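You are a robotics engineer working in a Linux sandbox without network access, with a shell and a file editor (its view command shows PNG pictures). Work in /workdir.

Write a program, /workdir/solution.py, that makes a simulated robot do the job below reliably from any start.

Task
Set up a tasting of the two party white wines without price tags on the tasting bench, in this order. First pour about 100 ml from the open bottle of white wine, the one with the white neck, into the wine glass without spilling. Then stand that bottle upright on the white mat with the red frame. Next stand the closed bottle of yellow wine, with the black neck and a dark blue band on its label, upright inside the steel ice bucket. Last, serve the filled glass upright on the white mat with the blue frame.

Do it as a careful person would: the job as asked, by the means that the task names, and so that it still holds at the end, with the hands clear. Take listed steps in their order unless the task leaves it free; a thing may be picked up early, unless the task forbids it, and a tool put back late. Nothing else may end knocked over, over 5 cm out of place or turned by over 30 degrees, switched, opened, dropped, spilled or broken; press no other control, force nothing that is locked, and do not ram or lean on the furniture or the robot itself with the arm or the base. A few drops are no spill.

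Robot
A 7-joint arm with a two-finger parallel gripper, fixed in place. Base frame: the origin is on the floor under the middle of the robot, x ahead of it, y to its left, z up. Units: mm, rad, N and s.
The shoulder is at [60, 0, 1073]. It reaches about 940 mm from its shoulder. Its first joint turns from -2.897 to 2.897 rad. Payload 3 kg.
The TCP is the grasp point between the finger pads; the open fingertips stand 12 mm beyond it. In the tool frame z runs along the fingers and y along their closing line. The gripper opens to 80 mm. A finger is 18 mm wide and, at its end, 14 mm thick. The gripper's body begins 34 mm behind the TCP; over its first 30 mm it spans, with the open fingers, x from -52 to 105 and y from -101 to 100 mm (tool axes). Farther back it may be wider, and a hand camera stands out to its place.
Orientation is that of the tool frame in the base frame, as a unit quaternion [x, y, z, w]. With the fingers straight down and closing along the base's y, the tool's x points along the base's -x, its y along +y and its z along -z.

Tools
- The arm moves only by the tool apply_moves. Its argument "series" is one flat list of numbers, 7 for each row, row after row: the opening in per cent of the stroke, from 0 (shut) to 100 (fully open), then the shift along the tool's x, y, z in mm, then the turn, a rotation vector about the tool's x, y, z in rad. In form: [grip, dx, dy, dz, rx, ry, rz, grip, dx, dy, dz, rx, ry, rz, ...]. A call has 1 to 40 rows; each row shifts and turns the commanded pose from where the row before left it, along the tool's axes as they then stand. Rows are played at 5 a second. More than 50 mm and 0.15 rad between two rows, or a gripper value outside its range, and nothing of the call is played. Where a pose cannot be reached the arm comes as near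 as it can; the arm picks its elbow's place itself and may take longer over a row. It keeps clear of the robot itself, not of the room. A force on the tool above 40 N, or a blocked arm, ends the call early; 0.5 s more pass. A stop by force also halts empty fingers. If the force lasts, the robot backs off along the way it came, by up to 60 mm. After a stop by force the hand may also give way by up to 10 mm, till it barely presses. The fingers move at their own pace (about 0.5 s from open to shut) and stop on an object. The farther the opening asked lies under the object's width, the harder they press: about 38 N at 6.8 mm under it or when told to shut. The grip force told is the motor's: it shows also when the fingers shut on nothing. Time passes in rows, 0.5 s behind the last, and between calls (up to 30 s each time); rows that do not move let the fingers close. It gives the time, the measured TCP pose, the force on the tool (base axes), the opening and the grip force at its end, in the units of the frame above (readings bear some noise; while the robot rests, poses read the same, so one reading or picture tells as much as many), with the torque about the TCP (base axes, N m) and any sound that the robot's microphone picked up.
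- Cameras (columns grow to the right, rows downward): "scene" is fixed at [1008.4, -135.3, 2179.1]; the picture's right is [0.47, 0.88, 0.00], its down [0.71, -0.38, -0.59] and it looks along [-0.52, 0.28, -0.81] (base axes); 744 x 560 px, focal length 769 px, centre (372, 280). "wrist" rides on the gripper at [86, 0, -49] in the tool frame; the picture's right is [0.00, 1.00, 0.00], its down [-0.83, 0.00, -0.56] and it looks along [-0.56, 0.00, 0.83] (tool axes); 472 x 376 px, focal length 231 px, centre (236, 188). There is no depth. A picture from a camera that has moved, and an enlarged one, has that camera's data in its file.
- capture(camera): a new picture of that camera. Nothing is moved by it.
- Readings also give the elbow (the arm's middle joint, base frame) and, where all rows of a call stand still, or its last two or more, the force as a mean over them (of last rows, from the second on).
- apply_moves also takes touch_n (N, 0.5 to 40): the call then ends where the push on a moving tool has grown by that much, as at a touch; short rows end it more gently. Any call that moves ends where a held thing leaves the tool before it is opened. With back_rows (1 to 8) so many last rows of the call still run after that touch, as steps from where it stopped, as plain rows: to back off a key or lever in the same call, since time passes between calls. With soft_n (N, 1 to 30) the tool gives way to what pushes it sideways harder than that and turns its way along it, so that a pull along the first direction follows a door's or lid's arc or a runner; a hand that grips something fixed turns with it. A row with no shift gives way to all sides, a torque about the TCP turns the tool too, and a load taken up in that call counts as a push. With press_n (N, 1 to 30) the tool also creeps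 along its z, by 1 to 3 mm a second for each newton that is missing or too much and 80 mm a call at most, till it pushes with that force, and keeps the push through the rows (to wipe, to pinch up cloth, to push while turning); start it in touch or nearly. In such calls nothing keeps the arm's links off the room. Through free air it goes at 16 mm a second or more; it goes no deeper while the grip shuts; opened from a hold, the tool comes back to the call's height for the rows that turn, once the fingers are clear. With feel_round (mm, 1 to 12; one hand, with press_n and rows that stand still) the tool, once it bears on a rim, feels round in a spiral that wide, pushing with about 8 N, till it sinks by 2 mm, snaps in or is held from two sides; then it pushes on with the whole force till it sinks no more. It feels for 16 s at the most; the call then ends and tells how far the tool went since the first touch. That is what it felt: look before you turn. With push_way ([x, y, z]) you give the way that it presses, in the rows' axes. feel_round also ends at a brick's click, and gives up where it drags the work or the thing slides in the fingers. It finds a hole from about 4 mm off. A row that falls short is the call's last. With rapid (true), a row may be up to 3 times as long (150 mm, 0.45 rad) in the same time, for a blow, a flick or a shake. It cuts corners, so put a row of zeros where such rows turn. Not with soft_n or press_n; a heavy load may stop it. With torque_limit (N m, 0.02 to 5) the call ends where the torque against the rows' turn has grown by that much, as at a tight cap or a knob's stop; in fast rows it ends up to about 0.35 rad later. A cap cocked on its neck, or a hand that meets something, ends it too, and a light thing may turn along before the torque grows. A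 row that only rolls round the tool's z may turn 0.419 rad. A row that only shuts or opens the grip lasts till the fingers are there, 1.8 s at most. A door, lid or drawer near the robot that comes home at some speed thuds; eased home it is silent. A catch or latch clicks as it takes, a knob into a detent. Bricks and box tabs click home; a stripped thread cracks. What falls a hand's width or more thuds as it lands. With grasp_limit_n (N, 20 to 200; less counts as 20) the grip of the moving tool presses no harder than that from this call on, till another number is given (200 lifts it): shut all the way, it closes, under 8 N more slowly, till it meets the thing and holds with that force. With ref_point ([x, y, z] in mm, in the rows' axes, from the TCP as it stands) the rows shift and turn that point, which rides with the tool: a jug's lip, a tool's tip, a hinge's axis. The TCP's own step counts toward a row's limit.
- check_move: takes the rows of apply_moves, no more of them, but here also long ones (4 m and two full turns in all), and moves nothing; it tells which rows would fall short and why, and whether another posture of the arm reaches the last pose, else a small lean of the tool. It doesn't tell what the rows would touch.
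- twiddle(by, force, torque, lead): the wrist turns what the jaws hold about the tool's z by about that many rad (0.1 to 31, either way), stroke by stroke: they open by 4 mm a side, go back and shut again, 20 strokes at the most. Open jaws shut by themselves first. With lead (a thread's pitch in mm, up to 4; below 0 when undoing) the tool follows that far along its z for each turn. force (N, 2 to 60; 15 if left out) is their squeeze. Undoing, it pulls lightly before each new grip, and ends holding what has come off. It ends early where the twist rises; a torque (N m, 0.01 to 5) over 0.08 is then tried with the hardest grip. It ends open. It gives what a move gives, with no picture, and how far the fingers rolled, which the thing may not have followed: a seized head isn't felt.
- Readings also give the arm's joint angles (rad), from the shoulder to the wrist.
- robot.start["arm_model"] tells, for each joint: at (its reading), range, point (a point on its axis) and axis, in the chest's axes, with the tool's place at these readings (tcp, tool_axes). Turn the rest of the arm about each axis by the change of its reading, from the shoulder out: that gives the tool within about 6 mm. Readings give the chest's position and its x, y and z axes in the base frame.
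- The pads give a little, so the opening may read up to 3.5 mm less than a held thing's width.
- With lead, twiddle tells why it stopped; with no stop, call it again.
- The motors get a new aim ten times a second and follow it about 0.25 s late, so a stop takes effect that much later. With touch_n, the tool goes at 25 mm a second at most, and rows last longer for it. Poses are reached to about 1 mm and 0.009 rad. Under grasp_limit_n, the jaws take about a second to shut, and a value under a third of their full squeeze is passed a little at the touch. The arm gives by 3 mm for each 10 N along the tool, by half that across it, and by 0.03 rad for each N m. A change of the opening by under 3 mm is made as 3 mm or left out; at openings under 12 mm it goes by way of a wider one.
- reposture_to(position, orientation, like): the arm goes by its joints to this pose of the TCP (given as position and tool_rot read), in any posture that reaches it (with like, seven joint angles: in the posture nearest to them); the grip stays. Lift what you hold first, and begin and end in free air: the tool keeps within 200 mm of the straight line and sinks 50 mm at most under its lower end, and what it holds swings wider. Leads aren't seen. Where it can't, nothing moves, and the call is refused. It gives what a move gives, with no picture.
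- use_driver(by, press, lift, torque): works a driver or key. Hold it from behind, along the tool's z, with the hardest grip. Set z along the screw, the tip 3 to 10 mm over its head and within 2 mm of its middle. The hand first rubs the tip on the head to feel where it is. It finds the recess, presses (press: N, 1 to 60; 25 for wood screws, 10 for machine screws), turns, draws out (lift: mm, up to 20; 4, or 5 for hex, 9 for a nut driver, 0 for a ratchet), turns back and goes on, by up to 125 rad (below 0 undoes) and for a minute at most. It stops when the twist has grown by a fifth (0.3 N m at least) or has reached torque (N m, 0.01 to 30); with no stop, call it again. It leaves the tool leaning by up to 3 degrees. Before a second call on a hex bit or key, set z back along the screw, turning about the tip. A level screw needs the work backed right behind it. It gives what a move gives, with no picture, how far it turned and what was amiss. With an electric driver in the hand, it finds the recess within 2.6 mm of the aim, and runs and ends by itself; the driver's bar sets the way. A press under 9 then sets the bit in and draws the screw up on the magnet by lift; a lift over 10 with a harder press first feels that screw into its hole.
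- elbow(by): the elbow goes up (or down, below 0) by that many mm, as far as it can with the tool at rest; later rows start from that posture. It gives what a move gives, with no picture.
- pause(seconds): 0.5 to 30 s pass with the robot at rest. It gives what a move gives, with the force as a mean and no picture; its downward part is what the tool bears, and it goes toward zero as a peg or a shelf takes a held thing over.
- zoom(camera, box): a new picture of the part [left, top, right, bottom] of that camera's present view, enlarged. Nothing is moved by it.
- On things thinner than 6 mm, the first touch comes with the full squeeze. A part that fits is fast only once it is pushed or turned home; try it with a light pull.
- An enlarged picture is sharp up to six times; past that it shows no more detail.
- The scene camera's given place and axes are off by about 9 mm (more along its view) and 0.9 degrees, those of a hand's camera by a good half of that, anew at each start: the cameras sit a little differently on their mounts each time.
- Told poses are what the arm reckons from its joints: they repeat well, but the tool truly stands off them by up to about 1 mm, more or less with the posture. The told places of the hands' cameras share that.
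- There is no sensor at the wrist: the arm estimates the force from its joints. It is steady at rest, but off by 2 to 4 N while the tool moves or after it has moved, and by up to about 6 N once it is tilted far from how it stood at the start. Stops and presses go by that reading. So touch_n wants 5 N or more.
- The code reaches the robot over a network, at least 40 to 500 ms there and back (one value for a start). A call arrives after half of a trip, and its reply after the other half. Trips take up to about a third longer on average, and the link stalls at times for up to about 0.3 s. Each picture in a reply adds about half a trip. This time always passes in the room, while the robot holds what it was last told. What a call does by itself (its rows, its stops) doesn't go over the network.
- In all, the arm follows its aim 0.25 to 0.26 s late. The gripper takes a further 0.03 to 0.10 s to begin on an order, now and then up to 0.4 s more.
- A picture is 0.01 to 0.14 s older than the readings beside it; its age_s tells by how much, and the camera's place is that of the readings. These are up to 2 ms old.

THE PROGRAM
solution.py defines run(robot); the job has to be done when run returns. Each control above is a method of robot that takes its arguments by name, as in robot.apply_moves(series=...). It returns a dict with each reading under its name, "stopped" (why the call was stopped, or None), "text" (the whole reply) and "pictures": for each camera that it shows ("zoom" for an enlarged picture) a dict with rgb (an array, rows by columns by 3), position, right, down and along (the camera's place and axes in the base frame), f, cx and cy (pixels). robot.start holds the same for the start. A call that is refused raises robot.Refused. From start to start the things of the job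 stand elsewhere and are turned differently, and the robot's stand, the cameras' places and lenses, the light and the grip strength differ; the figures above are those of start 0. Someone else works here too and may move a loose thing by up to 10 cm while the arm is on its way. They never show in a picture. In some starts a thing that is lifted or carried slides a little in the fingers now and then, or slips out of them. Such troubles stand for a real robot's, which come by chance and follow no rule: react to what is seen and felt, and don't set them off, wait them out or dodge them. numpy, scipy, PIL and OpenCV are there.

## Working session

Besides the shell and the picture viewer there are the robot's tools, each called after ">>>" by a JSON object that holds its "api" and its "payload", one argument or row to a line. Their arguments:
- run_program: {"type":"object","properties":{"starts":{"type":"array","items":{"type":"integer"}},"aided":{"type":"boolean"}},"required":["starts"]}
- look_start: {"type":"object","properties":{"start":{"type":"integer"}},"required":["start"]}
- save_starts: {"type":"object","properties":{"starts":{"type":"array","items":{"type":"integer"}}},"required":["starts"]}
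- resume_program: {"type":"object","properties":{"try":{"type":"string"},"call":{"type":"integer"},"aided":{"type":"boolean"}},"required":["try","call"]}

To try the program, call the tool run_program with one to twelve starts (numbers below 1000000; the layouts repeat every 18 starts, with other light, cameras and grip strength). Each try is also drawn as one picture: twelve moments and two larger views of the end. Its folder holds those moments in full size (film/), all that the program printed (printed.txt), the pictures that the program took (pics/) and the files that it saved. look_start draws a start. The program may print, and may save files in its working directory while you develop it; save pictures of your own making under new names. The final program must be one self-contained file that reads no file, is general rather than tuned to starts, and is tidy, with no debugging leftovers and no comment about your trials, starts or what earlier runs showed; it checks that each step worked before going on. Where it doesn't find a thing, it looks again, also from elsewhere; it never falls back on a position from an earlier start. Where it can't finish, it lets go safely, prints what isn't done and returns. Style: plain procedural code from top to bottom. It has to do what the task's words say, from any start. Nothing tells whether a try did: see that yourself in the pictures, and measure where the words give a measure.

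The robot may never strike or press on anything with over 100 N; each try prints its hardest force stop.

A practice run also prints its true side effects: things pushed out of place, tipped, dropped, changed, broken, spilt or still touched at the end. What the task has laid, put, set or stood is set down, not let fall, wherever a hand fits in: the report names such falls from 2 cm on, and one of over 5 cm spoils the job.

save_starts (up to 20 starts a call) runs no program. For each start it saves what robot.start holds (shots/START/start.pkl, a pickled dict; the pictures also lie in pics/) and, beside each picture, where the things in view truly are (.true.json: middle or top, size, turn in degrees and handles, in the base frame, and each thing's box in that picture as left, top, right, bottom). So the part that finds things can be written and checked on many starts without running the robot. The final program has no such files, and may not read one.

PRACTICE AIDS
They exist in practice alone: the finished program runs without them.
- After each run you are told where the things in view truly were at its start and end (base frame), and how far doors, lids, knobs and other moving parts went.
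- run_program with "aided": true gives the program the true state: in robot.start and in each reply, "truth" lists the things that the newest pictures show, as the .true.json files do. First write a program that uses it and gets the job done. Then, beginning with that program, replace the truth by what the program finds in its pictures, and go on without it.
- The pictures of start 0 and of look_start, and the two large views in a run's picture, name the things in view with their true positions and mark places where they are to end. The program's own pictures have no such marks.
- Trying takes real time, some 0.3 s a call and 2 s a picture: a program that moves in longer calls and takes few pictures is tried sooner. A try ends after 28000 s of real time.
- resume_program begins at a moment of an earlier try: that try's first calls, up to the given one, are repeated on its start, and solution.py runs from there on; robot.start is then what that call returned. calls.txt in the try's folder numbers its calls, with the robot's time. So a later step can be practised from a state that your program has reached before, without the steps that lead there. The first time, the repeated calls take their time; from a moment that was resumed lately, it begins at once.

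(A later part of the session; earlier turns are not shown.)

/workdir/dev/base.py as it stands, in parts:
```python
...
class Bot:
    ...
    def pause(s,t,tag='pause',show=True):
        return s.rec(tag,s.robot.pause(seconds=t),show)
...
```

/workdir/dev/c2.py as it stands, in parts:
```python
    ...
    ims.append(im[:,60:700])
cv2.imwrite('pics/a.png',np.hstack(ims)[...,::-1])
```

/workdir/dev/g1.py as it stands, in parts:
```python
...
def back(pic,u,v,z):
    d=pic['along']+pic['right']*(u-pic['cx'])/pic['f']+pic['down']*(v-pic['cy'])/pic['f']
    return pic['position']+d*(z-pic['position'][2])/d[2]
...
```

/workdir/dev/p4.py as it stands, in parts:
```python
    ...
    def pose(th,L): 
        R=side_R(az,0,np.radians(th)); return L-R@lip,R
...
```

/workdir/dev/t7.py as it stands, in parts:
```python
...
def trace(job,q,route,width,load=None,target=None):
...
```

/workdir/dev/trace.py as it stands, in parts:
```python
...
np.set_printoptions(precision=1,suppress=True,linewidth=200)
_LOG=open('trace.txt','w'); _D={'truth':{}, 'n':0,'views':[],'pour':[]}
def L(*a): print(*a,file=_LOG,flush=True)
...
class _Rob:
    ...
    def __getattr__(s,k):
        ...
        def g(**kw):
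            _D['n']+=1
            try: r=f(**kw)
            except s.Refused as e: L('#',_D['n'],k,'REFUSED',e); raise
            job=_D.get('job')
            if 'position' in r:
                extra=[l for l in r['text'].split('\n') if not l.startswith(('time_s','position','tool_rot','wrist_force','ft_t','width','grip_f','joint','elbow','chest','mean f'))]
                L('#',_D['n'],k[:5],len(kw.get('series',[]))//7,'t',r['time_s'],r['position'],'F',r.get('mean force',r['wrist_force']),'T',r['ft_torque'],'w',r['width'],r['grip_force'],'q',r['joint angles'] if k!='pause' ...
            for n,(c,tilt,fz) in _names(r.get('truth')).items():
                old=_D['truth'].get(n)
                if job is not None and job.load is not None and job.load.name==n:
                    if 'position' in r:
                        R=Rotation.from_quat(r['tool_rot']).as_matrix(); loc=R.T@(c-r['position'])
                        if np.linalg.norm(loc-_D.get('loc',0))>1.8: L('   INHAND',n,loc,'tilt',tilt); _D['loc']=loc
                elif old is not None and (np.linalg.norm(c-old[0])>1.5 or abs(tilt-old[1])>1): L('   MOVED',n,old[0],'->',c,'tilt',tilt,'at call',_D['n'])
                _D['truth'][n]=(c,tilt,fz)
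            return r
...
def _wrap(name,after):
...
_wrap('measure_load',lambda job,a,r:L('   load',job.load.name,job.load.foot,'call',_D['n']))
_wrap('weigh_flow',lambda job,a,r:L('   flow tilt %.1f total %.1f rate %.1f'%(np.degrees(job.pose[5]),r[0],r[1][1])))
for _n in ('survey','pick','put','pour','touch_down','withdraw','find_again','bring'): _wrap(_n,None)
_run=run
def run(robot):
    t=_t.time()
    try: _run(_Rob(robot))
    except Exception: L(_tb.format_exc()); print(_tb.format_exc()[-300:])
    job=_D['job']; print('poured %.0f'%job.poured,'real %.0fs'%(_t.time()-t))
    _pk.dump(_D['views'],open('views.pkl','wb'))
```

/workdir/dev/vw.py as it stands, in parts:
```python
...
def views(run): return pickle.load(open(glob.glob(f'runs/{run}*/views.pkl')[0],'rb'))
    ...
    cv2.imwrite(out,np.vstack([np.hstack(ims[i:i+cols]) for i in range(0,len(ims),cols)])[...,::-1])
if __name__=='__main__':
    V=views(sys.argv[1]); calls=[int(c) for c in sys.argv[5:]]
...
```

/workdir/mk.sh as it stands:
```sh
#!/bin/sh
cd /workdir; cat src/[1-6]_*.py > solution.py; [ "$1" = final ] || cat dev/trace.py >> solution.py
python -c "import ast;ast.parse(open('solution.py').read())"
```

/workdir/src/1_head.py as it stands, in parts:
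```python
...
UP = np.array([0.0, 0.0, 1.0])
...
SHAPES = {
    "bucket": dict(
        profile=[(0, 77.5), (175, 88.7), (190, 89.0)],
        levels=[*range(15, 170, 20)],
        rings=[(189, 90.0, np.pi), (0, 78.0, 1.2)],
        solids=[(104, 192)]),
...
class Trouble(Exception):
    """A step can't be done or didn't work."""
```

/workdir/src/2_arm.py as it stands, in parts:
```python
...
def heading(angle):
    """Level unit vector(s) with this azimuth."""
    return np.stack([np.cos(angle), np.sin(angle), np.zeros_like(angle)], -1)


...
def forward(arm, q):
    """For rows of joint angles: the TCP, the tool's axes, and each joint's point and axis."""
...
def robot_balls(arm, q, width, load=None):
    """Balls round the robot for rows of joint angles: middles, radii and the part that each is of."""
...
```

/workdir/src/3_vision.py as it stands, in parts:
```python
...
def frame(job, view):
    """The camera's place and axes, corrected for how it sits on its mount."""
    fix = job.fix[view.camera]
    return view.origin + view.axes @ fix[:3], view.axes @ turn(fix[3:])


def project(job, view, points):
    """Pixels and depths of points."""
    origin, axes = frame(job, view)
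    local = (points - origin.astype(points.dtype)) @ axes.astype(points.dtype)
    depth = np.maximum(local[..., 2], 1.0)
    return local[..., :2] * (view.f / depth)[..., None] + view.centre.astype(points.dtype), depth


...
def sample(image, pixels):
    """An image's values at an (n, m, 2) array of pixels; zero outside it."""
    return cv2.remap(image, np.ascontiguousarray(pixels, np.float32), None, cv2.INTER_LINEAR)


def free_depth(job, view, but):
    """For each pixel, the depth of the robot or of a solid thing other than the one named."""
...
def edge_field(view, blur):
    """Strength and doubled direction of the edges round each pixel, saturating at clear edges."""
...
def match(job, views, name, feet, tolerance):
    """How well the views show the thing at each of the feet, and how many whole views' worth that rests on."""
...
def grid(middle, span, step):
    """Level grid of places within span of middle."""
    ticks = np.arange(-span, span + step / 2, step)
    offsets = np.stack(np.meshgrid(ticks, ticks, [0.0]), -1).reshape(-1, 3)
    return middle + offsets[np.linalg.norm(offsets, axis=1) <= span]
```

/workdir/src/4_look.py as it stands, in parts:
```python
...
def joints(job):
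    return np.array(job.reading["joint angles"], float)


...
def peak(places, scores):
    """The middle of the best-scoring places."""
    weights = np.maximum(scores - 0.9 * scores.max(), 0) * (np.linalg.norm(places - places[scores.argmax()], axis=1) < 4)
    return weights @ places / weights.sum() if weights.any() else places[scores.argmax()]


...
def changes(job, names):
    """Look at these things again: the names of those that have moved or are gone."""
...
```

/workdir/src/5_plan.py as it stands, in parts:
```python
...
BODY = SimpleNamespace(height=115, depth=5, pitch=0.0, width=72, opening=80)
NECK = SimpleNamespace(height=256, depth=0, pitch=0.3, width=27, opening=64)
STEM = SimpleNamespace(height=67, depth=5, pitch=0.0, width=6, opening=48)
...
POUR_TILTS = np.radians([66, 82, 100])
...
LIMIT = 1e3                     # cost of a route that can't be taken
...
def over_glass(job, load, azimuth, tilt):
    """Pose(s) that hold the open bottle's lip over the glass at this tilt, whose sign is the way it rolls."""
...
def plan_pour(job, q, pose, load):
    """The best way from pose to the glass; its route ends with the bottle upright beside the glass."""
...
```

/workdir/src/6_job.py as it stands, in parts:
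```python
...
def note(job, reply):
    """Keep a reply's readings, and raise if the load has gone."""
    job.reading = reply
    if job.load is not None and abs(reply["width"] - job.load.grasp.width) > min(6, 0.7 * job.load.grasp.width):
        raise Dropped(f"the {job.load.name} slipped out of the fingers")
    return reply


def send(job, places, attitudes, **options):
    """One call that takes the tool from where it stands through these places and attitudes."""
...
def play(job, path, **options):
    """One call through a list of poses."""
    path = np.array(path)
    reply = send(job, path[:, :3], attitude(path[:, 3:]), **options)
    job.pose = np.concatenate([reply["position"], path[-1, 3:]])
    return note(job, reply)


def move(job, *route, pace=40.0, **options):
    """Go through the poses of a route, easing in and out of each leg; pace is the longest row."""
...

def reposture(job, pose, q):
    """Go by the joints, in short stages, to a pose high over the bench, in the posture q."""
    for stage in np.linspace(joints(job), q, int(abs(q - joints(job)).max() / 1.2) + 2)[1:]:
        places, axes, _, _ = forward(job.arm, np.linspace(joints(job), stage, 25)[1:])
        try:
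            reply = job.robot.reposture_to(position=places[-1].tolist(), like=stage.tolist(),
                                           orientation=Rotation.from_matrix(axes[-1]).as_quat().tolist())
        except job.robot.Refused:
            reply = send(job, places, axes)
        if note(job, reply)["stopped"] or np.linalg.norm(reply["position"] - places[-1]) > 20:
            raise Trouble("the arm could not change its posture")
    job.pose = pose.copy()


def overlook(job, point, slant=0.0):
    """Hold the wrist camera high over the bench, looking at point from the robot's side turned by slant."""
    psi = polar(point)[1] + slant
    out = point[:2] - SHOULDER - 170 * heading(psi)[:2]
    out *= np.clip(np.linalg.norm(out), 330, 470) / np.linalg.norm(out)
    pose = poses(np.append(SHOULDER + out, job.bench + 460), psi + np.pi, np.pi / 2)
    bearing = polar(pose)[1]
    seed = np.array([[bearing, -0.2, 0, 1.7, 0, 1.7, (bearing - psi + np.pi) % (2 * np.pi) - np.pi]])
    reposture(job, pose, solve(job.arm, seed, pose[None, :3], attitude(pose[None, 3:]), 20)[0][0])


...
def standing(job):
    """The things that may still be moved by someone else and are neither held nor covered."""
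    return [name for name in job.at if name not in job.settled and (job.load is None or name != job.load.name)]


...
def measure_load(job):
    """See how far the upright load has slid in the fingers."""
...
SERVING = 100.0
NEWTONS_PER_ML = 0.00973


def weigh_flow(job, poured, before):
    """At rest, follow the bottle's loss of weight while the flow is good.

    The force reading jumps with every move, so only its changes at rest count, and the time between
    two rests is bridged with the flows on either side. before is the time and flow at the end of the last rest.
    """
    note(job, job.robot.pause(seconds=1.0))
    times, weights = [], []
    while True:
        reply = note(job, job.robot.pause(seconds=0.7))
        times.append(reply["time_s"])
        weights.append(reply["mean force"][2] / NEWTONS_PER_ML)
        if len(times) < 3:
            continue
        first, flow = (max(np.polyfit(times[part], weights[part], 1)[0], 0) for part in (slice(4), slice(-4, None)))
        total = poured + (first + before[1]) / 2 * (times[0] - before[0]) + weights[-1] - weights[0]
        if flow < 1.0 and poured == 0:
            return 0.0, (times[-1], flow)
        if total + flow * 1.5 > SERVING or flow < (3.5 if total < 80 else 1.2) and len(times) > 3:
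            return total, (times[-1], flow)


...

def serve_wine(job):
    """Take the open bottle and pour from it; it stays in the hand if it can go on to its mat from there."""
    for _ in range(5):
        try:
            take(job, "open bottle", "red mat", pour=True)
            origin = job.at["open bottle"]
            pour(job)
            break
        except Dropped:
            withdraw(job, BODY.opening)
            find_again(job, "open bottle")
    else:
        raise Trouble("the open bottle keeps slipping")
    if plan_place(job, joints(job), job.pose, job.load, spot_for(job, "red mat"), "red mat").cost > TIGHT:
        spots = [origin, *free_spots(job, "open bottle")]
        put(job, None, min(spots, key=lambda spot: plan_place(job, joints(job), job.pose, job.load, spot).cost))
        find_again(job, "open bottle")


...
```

```bash
cd /workdir; python - <<'E'
s=open('src/6_job.py').read()
a=s.index('def reposture(job, pose, q):'); b=s.index('def overlook(')
s=s[:a]+'''def reposture(job, pose, q):
    """Go by the joints, in short stages that stay over all things, to a high pose in the posture q."""
    for stage in np.linspace(joints(job), q, int(abs(q - joints(job)).max() / 1.2) + 2)[1:]:
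        path = np.linspace(joints(job), stage, 25)[1:]
        places, axes, _, _ = forward(job.arm, path)
        middles, radii, parts = robot_balls(job.arm, path, job.opening)
        lowest = (middles[..., 2] - radii)[:, parts == "hand"].min(1)
        places += np.maximum(job.bench + 400 - lowest, 0)[:, None] * UP
        try:
            reply = job.robot.reposture_to(position=places[-1].tolist(), like=stage.tolist(),
                                           orientation=Rotation.from_matrix(axes[-1]).as_quat().tolist())
        except job.robot.Refused:
            reply = send(job, places, axes)
        if note(job, reply)["stopped"] or np.linalg.norm(reply["position"] - places[-1]) > 20:
            raise Trouble("the arm could not change its posture")
    job.pose = pose.copy()


'''+s[b:]
a=s.index('def weigh_flow('); b=s.index('def serve_wine(')
s=s[:a]+'''def weigh_flow(job):
    """Yield (from, till, ml a second) for one stretch of time after another while the arm rests.

    The force reading jumps whenever the arm stirs, so only its changes at rest tell the loss of weight.
    """
    note(job, job.robot.pause(seconds=0.8))
    last = None
    while True:
        reply = note(job, job.robot.pause(seconds=WEIGHING))
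        now = np.array([*reply["mean force"], reply["time_s"] - WEIGHING / 2])
        if last is not None and np.linalg.norm(now[:2] - last[:2]) < 0.07:
            yield last[3], now[3], (now[2] - last[2]) / NEWTONS_PER_ML / (now[3] - last[3])
        last = now


def volume(flows):
    """What has run out in these stretches and in the gaps between them."""
    start, end, rate = np.array(flows).T
    return rate @ (end - start) + (rate[1:] + rate[:-1]) / 2 @ (start[1:] - end[:-1])


def dose(job, azimuth, side, wanted):
    """From the first tilt, tip the bottle on in steps until the wanted amount has left it; then tip it back."""
    tilt, flows, running, given = POUR_TILTS[0], [], False, 0.0
    while tilt < POUR_TILTS[-1] and given < wanted:
        tilt += np.radians(3.0 if tilt < np.radians(74) and not running else 2.0)
        play(job, [over_glass(job, job.load, azimuth, side * angle) for angle in (tilt - 0.015, tilt)])
        for count, flow in enumerate(weigh_flow(job)):
            flows = flows + [flow] if running or count else flows[-1:] + [flow]
            rate = np.mean([recent[2] for recent in flows[-1 - min(count, 1):]])
            running = running or count > 0 and rate > 2.0
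            left = wanted - volume(flows) - rate * STOPPING
            if running and left < rate * (flow[1] - flow[0]):
                note(job, job.robot.pause(seconds=max(left / max(rate, 0.5), 0.5)))
                given = wanted
            if given or (count > 0 or rate < 1.5) and rate < max(2.0, left / 12):
                break
    play(job, [over_glass(job, job.load, azimuth, side * angle) for angle in tilt - np.radians([4, 8, 12, 15])])
    note(job, job.robot.pause(seconds=1.5))
    return given or running * volume(flows)


def pour(job):
    """Bring the held bottle over the glass and pour what is missing of a serving."""
    load = job.load
    for _ in range(4):
        plan = plan_pour(job, joints(job), job.pose, load)
        if plan.cost >= LIMIT:
            raise Trouble("no room to pour")
        move(job, *plan.route[1:], pace=25)
        if not changes(job, standing(job)):
            break
    measure_load(job)
    azimuth = plan.route[-1][3]
    move(job, over_glass(job, load, azimuth, plan.side * POUR_TILTS[0]), pace=25)
    job.poured += dose(job, azimuth, plan.side, SERVING - job.poured)
    move(job, plan.route[-1], pace=25)
    if job.poured < 0.85 * SERVING:
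        raise Trouble("the bottle ran dry")


'''+s[b:]
s=s.replace('''NEWTONS_PER_ML = 0.00973
''','''NEWTONS_PER_ML = 0.00973
WEIGHING = 1.5                  # s that one reading of the weight is averaged over
STOPPING = 2.0                  # s from the middle of the last reading until the flow has stopped
''')
open('src/6_job.py','w').write(s)
t=open('dev/trace.py').read()
t=t.replace("""            try: r=f(**kw)
""","""            t0=_t.time()
            try: r=f(**kw); x=_D['rt'].setdefault(k+kw.get('camera',''),[0,0]); x[0]+=1; x[1]+=round(_t.time()-t0,2)
""").replace("'pour':[]}","'pour':[],'rt':{}}")
t=t.replace("""_wrap('weigh_flow',lambda job,a,r:L('   flow tilt %.1f total %.1f rate %.1f'%(np.degrees(job.pose[5]),r[0],r[1][1])))
""","""_vol=volume
def volume(flows):
    r=_vol(flows); L('   flow tilt %.1f total %.1f rate %.1f t %.1f'%(np.degrees(_D['job'].pose[5]),r,flows[-1][2],flows[-1][1])); return r
""")
t=t.replace("""    _pk.dump(""","""    L('real',{k:(v[0],round(v[1])) for k,v in _D['rt'].items()},'cpu %.0f'%_t.process_time())
    _pk.dump(""")
open('dev/trace.py','w').write(t)
s=open('src/5_plan.py').read()
s=s.replace("height=256, depth=0, pitch=0.3, width=27","height=256, depth=0, pitch=0.3, width=29")
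open('src/5_plan.py','w').write(s)
E
./mk.sh
```

```text
(no output)
```

>>> {"api": "run_program", "payload": {
  "starts": [36,38,41,43],
  "aided": true
}}

```text
start 36: the program ran to its end; ended at 365 s after 227 calls; force stops 0; side effects: none; picture: runs/017_start36/film.png
truly, at the start (base frame, mm): white wine bottle middle [187.0, 559.0, 1076.0], turned 136.0 degrees; wine glass middle [385.0, 479.0, 1032.0], turned -102.0 degrees; beer mat middle [295.0, 374.0, 931.0], turned 57.0 degrees; white wine bottle middle [576.0, 80.0, 1078.0], turned -80.0 degrees; beer mat middle [426.0, 245.0, 931.0], turned -83.0 degrees
truly, at the end (base frame, mm): white wine bottle middle [294.0, 374.0, 1078.0], turned 95.0 degrees; wine glass middle [425.0, 245.0, 1034.0], turned -94.0 degrees; beer mat middle [295.0, 374.0, 931.0], turned 57.0 degrees; white wine bottle middle [646.0, 310.0, 1082.0], turned -98.0 degrees; beer mat middle [426.0, 245.0, 931.0], turned -83.0 degrees
truly, parts that move: ice bucket handle turns from 93 (shut) to -93 (open) degrees: 93 at the start, 93 to 93 on the way, 93 at the end; kitchen scale tare button slides from 0 (shut) to 2 (open) mm: -0 at the start, -0 to -0 on the way, -0 at the end
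poured 100 real 804s

start 38: the program ran to its end; ended at 312 s after 233 calls; force stops 0; side effects: none; picture: runs/017_start38/film.png
truly, at the start (base frame, mm): white wine bottle middle [132.0, 622.0, 1076.0], turned -115.0 degrees; wine glass middle [277.0, 600.0, 1032.0], turned -26.0 degrees; beer mat middle [350.0, 735.0, 931.0], turned 43.0 degrees; white wine bottle middle [451.0, 191.0, 1078.0], turned -165.0 degrees; beer mat middle [287.0, 335.0, 931.0], turned 127.0 degrees
truly, at the end (base frame, mm): white wine bottle middle [352.0, 737.0, 1078.0], turned -133.0 degrees; wine glass middle [287.0, 335.0, 1034.0], turned -86.0 degrees; beer mat middle [350.0, 735.0, 931.0], turned 43.0 degrees; white wine bottle middle [523.0, 388.0, 1082.0], turned -137.0 degrees; beer mat middle [287.0, 335.0, 931.0], turned 127.0 degrees; ice bucket handle middle [577.0, 350.0, 1097.0], turned to 93.0 degrees (shut 93.0, open -93.0)
truly, parts that move: ice bucket handle turns from 93 (shut) to -93 (open) degrees: 93 at the start, 93 to 93 on the way, 93 at the end; kitchen scale tare button slides from 0 (shut) to 2 (open) mm: -0 at the start, -0 to -0 on the way, -0 at the end
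poured 100 real 814s

start 41: the program ran to its end; ended at 366 s after 194 calls; force stops 0; side effects: none; picture: runs/017_start41/film.png
truly, at the start (base frame, mm): white wine bottle middle [227.0, 592.0, 1076.0], turned -12.0 degrees; wine glass middle [383.0, 553.0, 1032.0], turned -136.0 degrees; beer mat middle [403.0, 711.0, 931.0], turned 125.0 degrees; white wine bottle middle [538.0, 197.0, 1078.0], turned -134.0 degrees; ice bucket top [648.0, 393.0, 934.0], turned 135.0 degrees; beer mat middle [443.0, 443.0, 931.0], turned -5.0 degrees
truly, at the end (base frame, mm): white wine bottle middle [395.0, 711.0, 1078.0], turned -39.0 degrees; wine glass middle [443.0, 442.0, 1034.0], turned -162.0 degrees; beer mat middle [403.0, 711.0, 931.0], turned 125.0 degrees; white wine bottle middle [649.0, 394.0, 1082.0], turned -91.0 degrees; beer mat middle [443.0, 443.0, 931.0], turned -5.0 degrees
truly, parts that move: ice bucket handle turns from 93 (shut) to -93 (open) degrees: 93 at the start, 93 to 93 on the way, 93 at the end
poured 100 real 760s

start 43: the program ran to its end; ended at 332 s after 197 calls; force stops 0; side effects: none; picture: runs/017_start43/film.png
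truly, at the start (base frame, mm): white wine bottle middle [73.0, 573.0, 1076.0], turned 7.0 degrees; wine glass middle [425.0, 435.0, 1032.0], turned 47.0 degrees; beer mat middle [214.0, 643.0, 931.0], turned 17.0 degrees; white wine bottle middle [397.0, 167.0, 1078.0], turned 140.0 degrees; beer mat middle [315.0, 390.0, 931.0], turned -64.0 degrees; ice bucket handle middle [578.0, 375.0, 1097.0], turned to 93.0 degrees (shut 93.0, open -93.0)
truly, at the end (base frame, mm): white wine bottle middle [213.0, 643.0, 1078.0], turned 24.0 degrees; wine glass middle [314.0, 390.0, 1034.0], turned 27.0 degrees; beer mat middle [214.0, 643.0, 931.0], turned 17.0 degrees; white wine bottle middle [531.0, 330.0, 1082.0], turned -179.0 degrees; beer mat middle [315.0, 390.0, 931.0], turned -64.0 degrees
truly, parts that move: ice bucket handle turns from 93 (shut) to -93 (open) degrees: 93 at the start, 93 to 93 on the way, 93 at the end; kitchen scale tare button slides from 0 (shut) to 2 (open) mm: -0 at the start, -0 to -0 on the way, -0 at the end
poured 100 real 709s
```

```bash
cd /workdir; for s in 36 38 41 43; do echo "== $s"; grep -E "^real|MOVED|choose|REFUSED|stopped|Stop|load " runs/017_start$s/trace.txt | cut -c1-170; grep "flow tilt" runs/017_start$s/trace.txt | awk '{printf "%s:%s/%s ",$3,$5,$7}'; echo; done
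```

```text
== 36
   choose ('open bottle', 'red mat', True) total 3.1 rel -60 spot None
# 29 reposture_to REFUSED it found no way there; nothing moved
   load open bottle [-115.7   -0.     5. ] call 68
   load open bottle [-116.4   -0.     5. ] call 117
# 120 apply 34 t 165.7 [290.0, 376.9, 1047.5] F [2.3, 0.5, -3.5] T [0.08, 0.41, -0.24] w 73.1 29.2 q [1.091, 0.134, 0.44, 2.37, -1.29, 1.843, -0.599] ["stopped in row 28:
   choose ('closed bottle', 'bucket', False) total 1.7 rel 105 spot None
   load closed bottle [-244.6    0.    75.7] call 157
# 160 apply 34 t 224.6 [646.0, 309.1, 1189.9] F [-0.5, 1.5, -5.3] T [-0.16, 0.63, -0.17] w 29.2 28.3 q [-0.41, 0.272, 0.714, 1.785, 1.201, 1.203, 1.232] ["stopped in row 
   choose ('glass', 'blue mat', False) total 4.8 rel -90 spot [576.   80.1 930. ]
# 170 reposture_to REFUSED it found no way there; nothing moved
   MOVED glass [ 385.  479. 1032.] -> [ 386.  481. 1033.] tilt 0 at call 184
   load glass [-67.7  -0.    5. ] call 188
# 191 apply 35 t 290.9 [572.1, 83.0, 997.0] F [-0.5, 1.1, 2.2] T [0.2, 0.55, -0.17] w 7.2 28.9 q [0.588, 0.065, -0.136, 2.609, -2.135, 1.302, -0.387] ["stopped in row 29:
   choose ('glass', 'blue mat', False) total 1.9 rel 90 spot None
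# 201 reposture_to REFUSED it found no way there; nothing moved
   load glass [-67.5  -0.    5. ] call 216
# 219 apply 35 t 349.5 [426.0, 240.2, 999.0] F [0.0, 1.5, 2.4] T [-0.12, 0.57, 0.16] w 7.2 28.7 q [0.096, 0.108, -0.016, 2.55, 1.468, 1.628, 0.48] ["stopped in row 29: th
real {'zoomscene': (55, 80), 'reposture_to': (18, 53), 'capturewrist': (3, 2), 'zoomwrist': (46, 40), 'capturescene': (1, 1), 'apply_moves': (68, 346), 'pause': (33, 246)
-69.0:4.1/1.9 -69.0:3.1/-0.4 -72.0:6.5/1.9 -72.0:7.5/0.5 -75.0:4.3/0.5 -77.0:2.1/0.0 -79.0:0.0/0.0 -81.0:-2.1/-0.5 -83.0:21.5/5.1 -83.0:26.6/2.3 -85.0:68.8/7.9 
== 38
   choose ('open bottle', 'red mat', True) total 7.6 rel -68 spot None
# 29 reposture_to REFUSED it found no way there; nothing moved
   load open bottle [-116.   -0.    5.] call 64
   load open bottle [-115.8   -0.     5. ] call 110
# 113 apply 35 t 134.5 [127.3, 619.7, 1045.5] F [-1.5, -3.6, -7.8] T [-0.13, 0.2, 0.32] w 73.4 44.7 q [1.251, 0.459, 0.613, 2.007, -1.773, 1.735, -0.768] ["stopped in row
   choose ('open bottle', 'red mat', False) total 2.3 rel 45 spot None
# 123 reposture_to REFUSED it found no way there; nothing moved
   load open bottle [-244.7    0.    75.7] call 155
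# 158 apply 34 t 190.2 [349.8, 735.6, 1188.7] F [0.9, -1.5, -8.3] T [0.06, 0.18, 0.26] w 28.6 44.7 q [1.3, 0.456, -0.302, 1.485, 1.59, 0.942, 1.342] ["stopped in row 28: 
   MOVED open bottle [ 351.  736. 1079.] -> [ 352.  737. 1078.] tilt 0 at call 159
   choose ('closed bottle', 'bucket', False) total 1.1 rel -82 spot None
# 168 reposture_to REFUSED it found no way there; nothing moved
   load closed bottle [-244.6    0.    75.7] call 192
# 195 apply 35 t 244.7 [523.8, 385.6, 1189.5] F [-1.9, -2.3, -8.4] T [-0.07, 0.13, 0.24] w 29.4 45.2 q [1.089, 0.052, -0.096, 1.984, -1.335, 1.354, -1.143] ["stopped in r
   choose ('glass', 'blue mat', False) total 1.8 rel -60 spot None
# 205 reposture_to REFUSED it found no way there; nothing moved
   MOVED glass [ 277.  600. 1032.] -> [ 277.  598. 1032.] tilt 0 at call 218
   load glass [-70.9  -0.    5. ] call 222
# 225 apply 35 t 297.4 [284.4, 337.7, 1002.3] F [-1.5, -1.1, 1.4] T [0.07, 0.35, 0.24] w 7.0 44.8 q [1.21, 0.344, 0.25, 2.183, -0.972, 2.028, -0.445] ["stopped in row 28:
real {'zoomscene': (69, 77), 'reposture_to': (17, 31), 'capturewrist': (3, 2), 'zoomwrist': (41, 26), 'capturescene': (1, 1), 'apply_moves': (68, 308), 'pause': (30, 337)
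-69.0:-4.1/-2.0 -72.0:-12.5/-1.0 -75.0:-4.2/0.0 -77.0:2.2/0.5 -79.0:12.9/2.6 -79.0:16.0/1.5 -81.0:43.0/5.7 -81.0:50.2/3.4 -81.0:52.3/1.0 -83.0:86.1/7.3 
== 41
   choose ('open bottle', 'red mat', True) total 4.7 rel -53 spot None
# 28 reposture_to REFUSED it found no way there; nothing moved
   load open bottle [-115.    0.    5.] call 65
   load open bottle [-115.    0.    5.] call 116
# 119 apply 35 t 214.2 [398.9, 710.2, 1062.4] F [0.9, 1.6, -3.2] T [0.16, 0.12, -0.02] w 69.9 40.4 q [1.255, 0.82, 0.187, 1.292, -1.758, 1.529, -1.044] ["stopped in row 1
   MOVED open bottle [ 408.  710. 1080.] -> [ 401.  710. 1079.] tilt 2 at call 120
   MOVED open bottle [ 401.  710. 1079.] -> [ 395.  711. 1078.] tilt 0 at call 121
   choose ('closed bottle', 'bucket', False) total 1.2 rel -75 spot None
   load closed bottle [-278.4    0.1   86. ] call 152
# 155 apply 34 t 286.4 [652.0, 391.4, 1223.2] F [-0.5, 1.5, -6.5] T [0.1, 0.15, -0.12] w 29.6 42.6 q [0.92, 0.164, -0.211, 1.792, -1.459, 0.846, -1.323] ["stopped in row 
   choose ('glass', 'blue mat', False) total 1.8 rel -53 spot None
# 165 reposture_to REFUSED it found no way there; nothing moved
   MOVED glass [ 383.  553. 1032.] -> [ 383.  551. 1032.] tilt 0 at call 179
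   load glass [-67.6   0.    5. ] call 183
# 186 apply 34 t 348.9 [440.1, 442.6, 999.1] F [-0.4, 3.4, 1.2] T [0.08, 0.13, -0.23] w 7.0 42.6 q [1.065, 0.401, 0.171, 2.119, -1.627, 1.613, -0.628] ["stopped in row 28
real {'zoomscene': (53, 93), 'reposture_to': (15, 36), 'capturewrist': (3, 3), 'zoomwrist': (31, 35), 'capturescene': (1, 1), 'apply_moves': (55, 274), 'pause': (34, 292)
-69.0:-1.0/-0.4 -72.0:-4.3/-0.4 -75.0:-0.0/0.4 -77.0:-6.5/-1.6 -79.0:-6.7/0.4 -81.0:-2.3/-0.9 -83.0:-2.3/0.4 -85.0:28.3/4.9 -85.0:37.6/3.7 -87.0:74.5/4.9 -87.0:86.8/4.7 
== 43
   choose ('open bottle', 'red mat', True) total 3.1 rel -82 spot None
# 28 reposture_to REFUSED it found no way there; nothing moved
   load open bottle [-114.    0.    5.] call 67
   load open bottle [-114.8    0.     5. ] call 119
# 122 apply 35 t 191.2 [208.6, 642.1, 1047.4] F [-1.7, 2.9, -7.6] T [0.23, -0.38, -0.71] w 70.0 40.7 q [1.126, 0.394, 0.527, 2.061, -1.974, 1.463, -0.75] ["stopped in row
   choose ('closed bottle', 'bucket', False) total 1.2 rel -82 spot None
# 132 reposture_to REFUSED it found no way there; nothing moved
   load closed bottle [-247.5   -0.    76.5] call 156
# 159 apply 34 t 260.3 [533.3, 328.9, 1194.8] F [0.9, 3.1, -11.3] T [-0.13, -0.2, -0.49] w 29.2 41.4 q [1.253, -0.225, -0.412, 2.272, -1.62, 1.004, -1.169] ["stopped in r
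   choose ('glass', 'blue mat', False) total 4.2 rel -53 spot None
# 169 reposture_to REFUSED it found no way there; nothing moved
   load glass [-68.   0.   5.] call 186
# 189 apply 35 t 315.8 [310.1, 391.6, 999.0] F [0.5, 0.4, -2.9] T [-0.23, -0.48, -0.42] w 7.1 40.9 q [1.077, 0.237, 0.408, 2.388, -1.429, 1.759, -0.51] ["stopped in row 2
real {'zoomscene': (53, 84), 'reposture_to': (14, 30), 'capturewrist': (3, 3), 'zoomwrist': (34, 35), 'capturescene': (1, 1), 'apply_moves': (56, 261), 'pause': (33, 265)
69.0:2.1/0.9 72.0:-2.3/-1.3 75.0:-8.7/-0.4 77.0:-4.3/-0.4 79.0:-4.3/-0.4 81.0:-4.3/-0.4 83.0:-2.2/0.0 85.0:21.4/4.3 85.0:25.5/1.8 87.0:70.9/8.1 
```

```bash
cd /workdir; sed -e 's/ T \[[^]]*\]//' -e 's/ q \[[^]]*\]//' runs/017_start41/trace.txt | awk '/>> pour/,0' | grep -E "INHAND|apply|MOVED|>>|load " | cut -c1-150 | head -90; for s in 36 38 43; do grep -c INHAND runs/017_start$s/trace.txt; done
```

```text
>> pour [] call 57
# 58 apply 7 t 81.0 [222.5, 591.0, 1144.8] F [1.1, 2.2, -10.7] w 70.7 42.4 
   INHAND open bottle [31.2 -0.3  4.9] tilt 0
# 59 apply 21 t 86.2 [272.5, 415.3, 1145.2] F [-0.5, 3.3, -9.9] w 70.3 40.6 
   INHAND open bottle [27.8  0.   7. ] tilt 3
   load open bottle [-115.    0.    5.] call 65
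# 66 apply 24 t 97.0 [271.3, 413.4, 1119.8] F [-0.4, 3.1, -9.4] w 70.3 41.1 
# 67 apply 2 t 98.4 [269.4, 411.8, 1122.4] F [0.0, 2.2, -10.1] w 70.3 41.6 
# 71 apply 2 t 106.5 [268.1, 409.0, 1125.4] F [0.6, 1.6, -10.7] w 70.3 40.7 
# 75 apply 2 t 114.6 [267.3, 408.3, 1128.9] F [0.9, 1.5, -10.3] w 70.3 40.8 
# 79 apply 2 t 122.8 [266.0, 406.8, 1130.4] F [0.1, 2.7, -10.0] w 70.3 41.3 
# 83 apply 2 t 130.9 [265.3, 405.4, 1133.0] F [-0.2, 3.2, -10.7] w 70.3 41.2 
# 87 apply 2 t 139.2 [264.6, 406.7, 1134.9] F [-0.6, 2.5, -10.6] w 70.3 40.1 
# 91 apply 2 t 147.3 [264.7, 404.9, 1139.5] F [-0.9, 2.0, -10.4] w 69.9 41.3 
# 95 apply 2 t 155.5 [264.9, 404.5, 1145.3] F [-0.4, 2.5, -11.3] w 69.9 40.7 
# 100 apply 2 t 166.1 [264.2, 405.3, 1151.7] F [0.0, 1.6, -9.7] w 69.9 40.7 
# 106 apply 4 t 179.1 [268.1, 409.4, 1125.3] F [0.1, 1.9, -7.3] w 69.9 41.0 
# 108 apply 26 t 187.9 [272.1, 414.1, 1146.0] F [0.5, 2.2, -9.1] w 69.9 40.3 
   INHAND open bottle [24.  -0.3  8.6] tilt 4
>> bring ['open bottle', 'red mat'] call 108
>> put ['red mat'] call 108
# 109 apply 15 t 192.1 [271.1, 414.7, 1369.6] F [0.2, 2.7, -10.1] w 69.9 40.5 
# 110 apply 21 t 198.1 [399.7, 709.3, 1370.0] F [1.4, 2.0, -9.2] w 69.9 40.2 
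   INHAND open bottle [18.  -0.1  8.3] tilt 5
   load open bottle [-115.    0.    5.] call 116
>> touch_down [] call 116
# 117 apply 19 t 208.0 [398.5, 710.3, 1077.3] F [0.7, 2.4, -8.9] w 69.9 40.1 
# 119 apply 35 t 214.2 [398.9, 710.2, 1062.4] F [0.9, 1.6, -3.2] w 69.9 40.4 ["stopped in row 16: the force on the tool changed by as much as was aske
>> withdraw [] call 119
# 120 apply 6 t 216.7 [397.9, 710.3, 1063.9] F [-1.28, 1.97, 0.9] w 79.9 0.1 
   MOVED open bottle [ 408.  710. 1080.] -> [ 401.  710. 1079.] tilt 2 at call 120
# 121 apply 10 t 220.5 [315.3, 715.2, 1060.7] F [1.8, 1.7, -0.6] w 79.9 0.0 
   MOVED open bottle [ 401.  710. 1079.] -> [ 395.  711. 1078.] tilt 0 at call 121
# 122 apply 11 t 223.7 [315.1, 715.1, 1329.9] F [1.1, 2.7, -0.2] w 79.9 0.0 
# 123 apply 11 t 226.9 [368.0, 480.0, 1439.9] F [1.6, 3.5, -0.1] w 79.9 0.0 
>> find_again ['open bottle'] call 123
>> bring ['closed bottle', 'bucket'] call 127
>> pick [] call 127
# 130 apply 8 t 241.3 [487.3, 262.8, 1330.6] F [-0.1, 1.8, 1.3] w 64.0 0.0 
# 137 apply 6 t 248.2 [487.1, 262.6, 1185.9] F [-0.5, 2.0, 1.9] w 64.0 0.0 
# 144 apply 1 t 254.2 [488.1, 262.6, 1186.1] F [-0.3, 1.6, 1.5] w 64.0 0.0 
# 145 apply 12 t 257.6 [538.9, 194.2, 1186.6] F [-0.8, 3.0, 0.6] w 64.0 0.1 
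# 146 apply 3 t 259.4 [538.5, 194.6, 1186.6] F [0.49, 3.25, 0.88] w 29.2 42.1 
>> put ['bucket'] call 146
# 147 apply 21 t 264.7 [539.8, 193.9, 1511.0] F [-0.1, 1.0, -12.5] w 29.6 42.1 
   INHAND closed bottle [-135.2   -1.8   40. ] tilt 0
# 148 apply 15 t 269.5 [647.4, 389.8, 1511.5] F [0.8, 2.1, -12.0] w 29.6 41.9 
   load closed bottle [-278.4    0.1   86. ] call 152
>> touch_down [] call 152
# 153 apply 17 t 277.2 [648.8, 392.4, 1255.3] F [0.8, 1.2, -10.7] w 29.6 41.8 
# 155 apply 34 t 286.4 [652.0, 391.4, 1223.2] F [-0.5, 1.5, -6.5] w 29.6 42.6 ["stopped in row 31: the force on the tool changed by as much as was ask
>> withdraw [] call 155
# 156 apply 6 t 289.4 [651.9, 391.7, 1223.4] F [0.6, 2.5, 0.28] w 64.4 0.0 
# 157 apply 10 t 292.3 [568.4, 408.8, 1222.9] F [1.7, 1.9, 0.0] w 64.4 0.2 
# 158 apply 5 t 294.3 [569.4, 408.0, 1330.0] F [-0.1, 1.7, -0.1] w 64.4 0.1 
# 159 apply 6 t 296.5 [503.9, 357.1, 1440.3] F [1.5, 2.1, -0.2] w 64.4 0.1 
>> find_again ['closed bottle'] call 159
>> bring ['glass', 'blue mat'] call 163
>> pick [] call 163
# 166 apply 24 t 312.4 [368.4, 479.7, 1440.2] F [1.7, 3.1, 0.1] w 64.4 0.0 
# 167 apply 6 t 314.6 [295.2, 538.9, 1330.2] F [1.4, 2.4, 1.1] w 48.1 0.1 
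# 172 apply 14 t 321.5 [295.1, 537.9, 996.3] F [1.7, 1.9, 2.1] w 48.1 0.0 
# 177 apply 1 t 325.9 [295.0, 539.9, 997.7] F [1.4, 1.8, 0.7] w 48.1 0.0 
# 178 apply 12 t 329.3 [380.9, 550.1, 997.0] F [0.8, 1.8, 0.8] w 48.1 0.0 
# 179 apply 3 t 331.1 [380.6, 550.2, 997.4] F [0.72, 2.36, 1.25] w 7.0 42.0 
   MOVED glass [ 383.  553. 1032.] -> [ 383.  551. 1032.] tilt 0 at call 179
>> put ['blue mat'] call 179
# 180 apply 7 t 333.7 [381.1, 549.7, 1096.6] F [0.6, 3.2, -3.8] w 7.0 41.9 
   INHAND glass [35.4  0.1  2.9] tilt 0
# 181 apply 9 t 336.6 [439.5, 443.5, 1097.5] F [-0.7, 3.7, -2.6] w 7.0 42.0 
   load glass [-67.6   0.    5. ] call 183
>> touch_down [] call 183
# 184 apply 5 t 340.2 [439.5, 442.9, 1028.9] F [0.5, 1.4, -1.3] w 7.0 41.7 
# 186 apply 34 t 348.9 [440.1, 442.6, 999.1] F [-0.4, 3.4, 1.2] w 7.0 42.6 ["stopped in row 28: the force on the tool changed by as much as was asked;
>> withdraw [] call 186
# 187 apply 6 t 351.3 [440.0, 442.2, 999.0] F [-0.13, 3.01, 0.77] w 48.1 0.0 
# 188 apply 10 t 354.2 [359.7, 469.9, 999.3] F [1.9, 3.0, 0.2] w 48.1 0.1 
# 189 apply 13 t 357.8 [359.5, 470.0, 1329.3] F [1.4, 3.4, -1.4] w 48.1 0.0 
# 190 apply 6 t 360.0 [368.1, 480.3, 1440.7] F [0.9, 2.6, -1.6] w 48.1 0.0 
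>> find_again ['glass'] call 190
real {'zoomscene': (53, 93), 'reposture_to': (15, 36), 'capturewrist': (3, 3), 'zoomwrist': (31, 35), 'capturescene': (1, 1), 'apply_moves': (55, 274)
3
6
4
```

View /workdir/runs/017_start41/film.png

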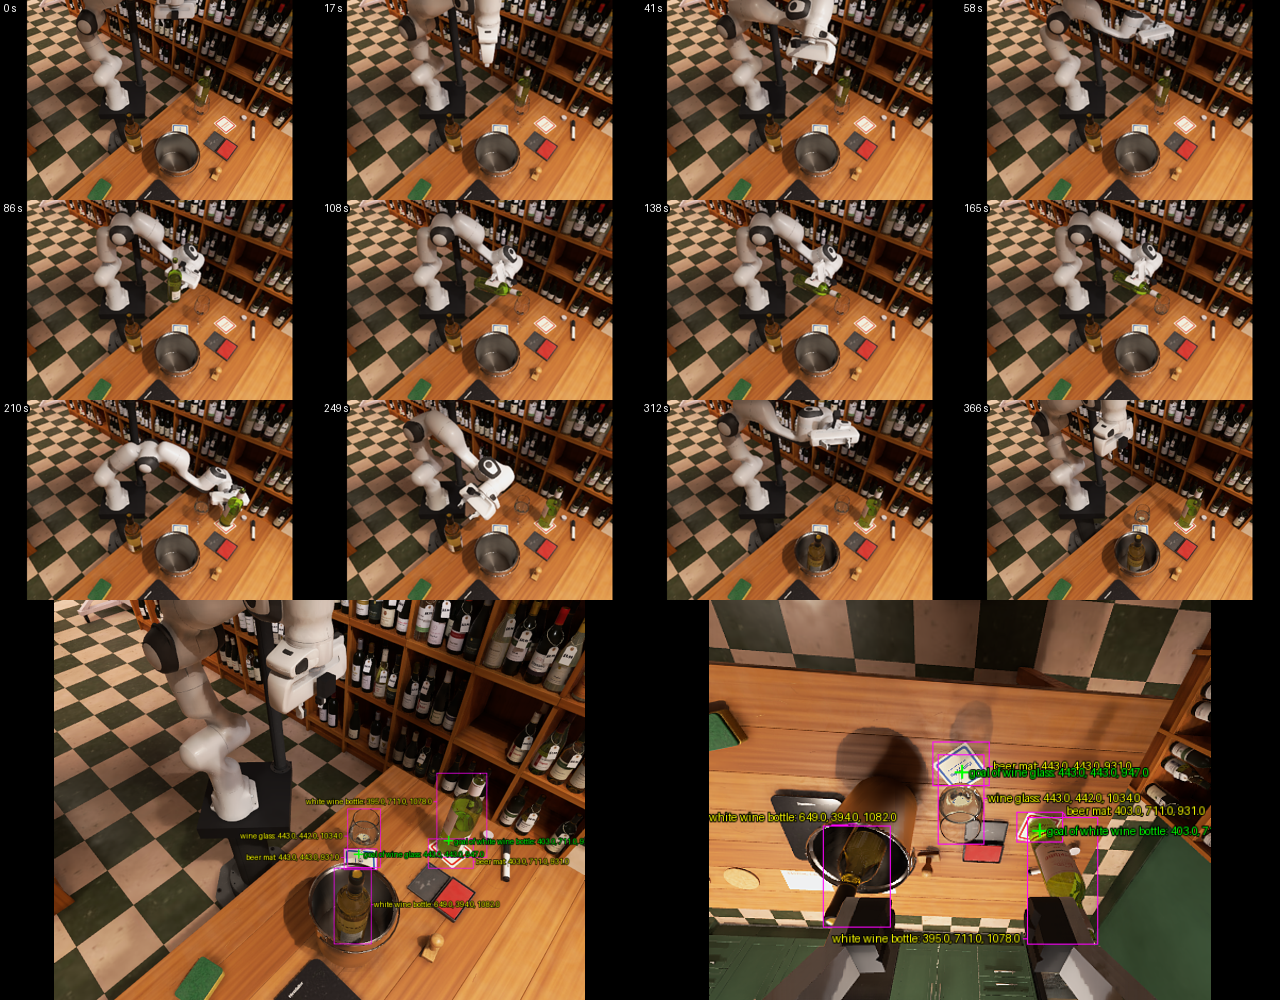

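```bash
cd /workdir; cat > dev/lv.py <<'E'
import sys,pickle,cv2,numpy as np,glob
sys.path.insert(0,'dev'); from vw import *
from types import SimpleNamespace as NS
exec(''.join(open(f).read() for f in sorted(glob.glob('src/[1-6]_*.py'))))
def load(e):
    job=NS(fix=e['fix'],at=e['at'],bench=e['bench'])
    vs=[NS(**{**v,'rgb':cv2.imdecode(v['rgb'],1).astype(np.float32)}) for v in e['views']]
    return job,vs
def side(run):
    V=views(run)
    c=[e for e in V if e['name']=='glass' and e['reach']==20 and e['reading']['position'][2]<1010 and e['load'] is None and any(v['camera']=='wrist' for v in e['views'])]
    return c
if __name__=='__main__':
    ims=[]
    for run in sys.argv[1:]:
        e=side(run)[0]; job,vs=load(e); v=vs[-1]
        foot=e['foot']
        for span,step,tol in ((10,2,1.5),(3,.5,.5)):
            feet=grid(foot,span,step); t,s=match(job,[v],'glass',feet,tol); foot=peak(feet,t/np.maximum(s,.5))
        # unwrap: image of plane through the axis facing camera
        o,_=frame(job,v); a=np.arctan2(*(o-foot)[1::-1])
        h,r=np.array(SHAPES['glass']['profile']).T
        z=np.arange(160,80,-.2); ang=np.linspace(-1.25,1.25,400)
        P=foot+z[:,None,None]*UP+(np.interp(z,h,r)-1.2)[:,None,None]*heading(a+ang)[None]
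        im=np.clip(sample(v.rgb,project(job,v,P)[0])*1.5,0,255).astype(np.uint8).copy()
        for k in range(90,160,10):
            y=int((160-k)/.2); cv2.line(im,(0,y),(25,y),(255,255,0)); cv2.line(im,(190,y),(210,y),(255,255,0)); cv2.putText(im,str(k),(28,y+4),0,.4,(255,255,0))
        cv2.putText(im,run,(150,15),0,.5,(0,255,255)); ims.append(im)
    while len(ims)%4 and len(ims)>4: ims.append(im*0)
    cv2.imwrite('pics/a.png',np.vstack([np.hstack(ims[i:i+4]) for i in range(0,len(ims),4)])[...,::-1])
    z=np.arange(88,170,.5)
    for w in (1.0,1.5,2.0):
        V=np.cumsum(np.pi*np.maximum(np.interp(z,h,r)-w,0)**2*.5)/1000; print(w,{k:round(float(np.interp(k,z,V))) for k in (120,125,130,135,140,145)})
E
python dev/lv.py 016_start1 017_start36 017_start38 017_start41 017_start43
```

```text
1.0 {120: 56, 125: 75, 130: 96, 135: 119, 140: 142, 145: 165}
1.5 {120: 53, 125: 72, 130: 93, 135: 115, 140: 137, 145: 160}
2.0 {120: 51, 125: 69, 130: 89, 135: 111, 140: 133, 145: 155}
```

View /workdir/pics/a.png

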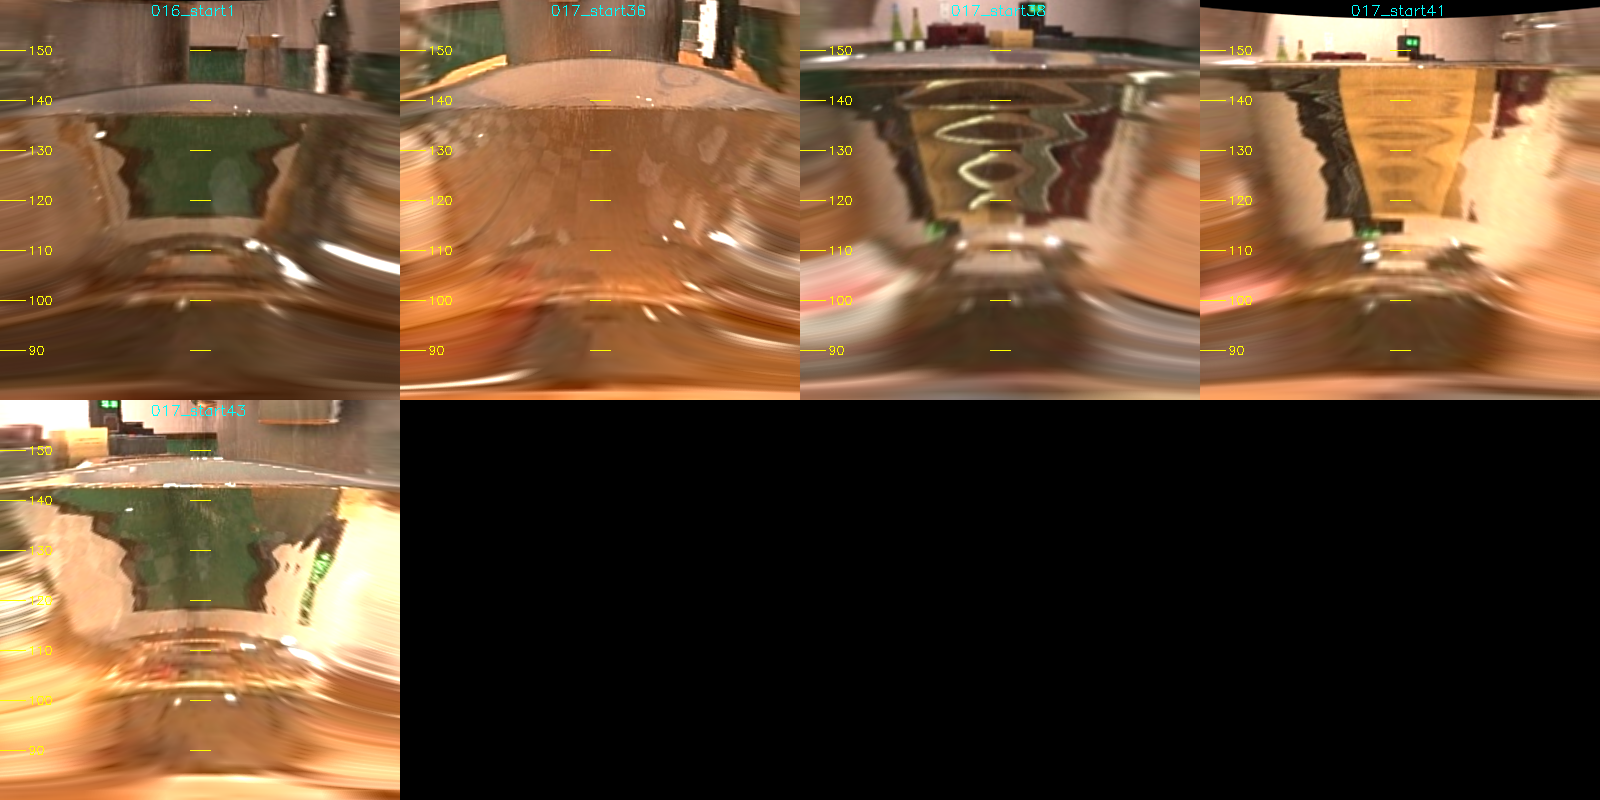

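```bash
cd /workdir; cat > dev/lv2.py <<'E'
import sys; sys.path.insert(0,'dev'); from lv import *
def ring_scores(job,view,foot):
    h,r=np.array(SHAPES['glass']['profile']).T
    o,axes=frame(job,view); a=np.arctan2(*(o-foot)[1::-1])
    z=np.arange(104,175,.25); ang=a+np.pi+np.linspace(-1.15,1.15,60)
    P=foot+z[:,None,None]*UP+(np.interp(z,h,r)-1.5)[:,None,None]*heading(ang)[None]
    n=np.cross(heading(ang+np.pi/2)[None],P-o); nx,ny=n@axes[:,0],n@axes[:,1]
    px,d=project(job,view,P)
    dist=np.linalg.norm(foot+150*UP-o)
    field=edge_field(view,max(.8,.0006*view.f)); e=sample(field,px)
    vis=sample(free_depth(job,view,'glass'),px)>d
    fit=(e[...,0]*(nx*nx-ny*ny)+e[...,1]*2*nx*ny)/(nx*nx+ny*ny)
    return z,(fit*vis).sum(1)/np.maximum(vis.sum(1),20),vis.mean(),sample(view.rgb,px)
if __name__=='__main__':
    ims=[]
    for run in sys.argv[1:]:
        n=0
        for e in views(run):
            if e['name']!='glass' or e['reach']!=20 or not e['views'] or e['views'][0]['camera']!='scene': continue
            job,vs=load(e); v=vs[0]; foot=e['foot']
            for span,step,tol in ((10,2,1.5),(3,.5,.5)):
                feet=grid(foot,span,step); t,s=match(job,[v],'glass',feet,tol); sc=t/np.maximum(s,.5); foot=peak(feet,sc)
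            z,s,vis,im=ring_scores(job,v,foot); k=s.argmax(); second=s[abs(z-z[k])>3].max()
            print(run[4:],e['n'],'g%.2f vis %.2f z %.1f s %.2f 2nd %.2f'%(sc.max(),vis,z[k],s[k],second))
            im=cv2.resize(np.clip(im[::-1]*1.4,0,255).astype(np.uint8),(120,284)); cv2.putText(im,run[9:]+':%d'%e['n'],(2,12),0,.4,(0,255,255)); cv2.line(im,(0,283-k),(10,283-k),(255,255,0)); ims.append(im)
    while len(ims)%14: ims.append(im*0)
    cv2.imwrite('pics/a.png',np.vstack([np.hstack(ims[i:i+14]) for i in range(0,len(ims),14)])[...,::-1])
E
python dev/lv2.py 016_start1 017_start36 017_start38 017_start41 017_start43 | paste - - | column -t
```

```text
bash: column: command not found
```

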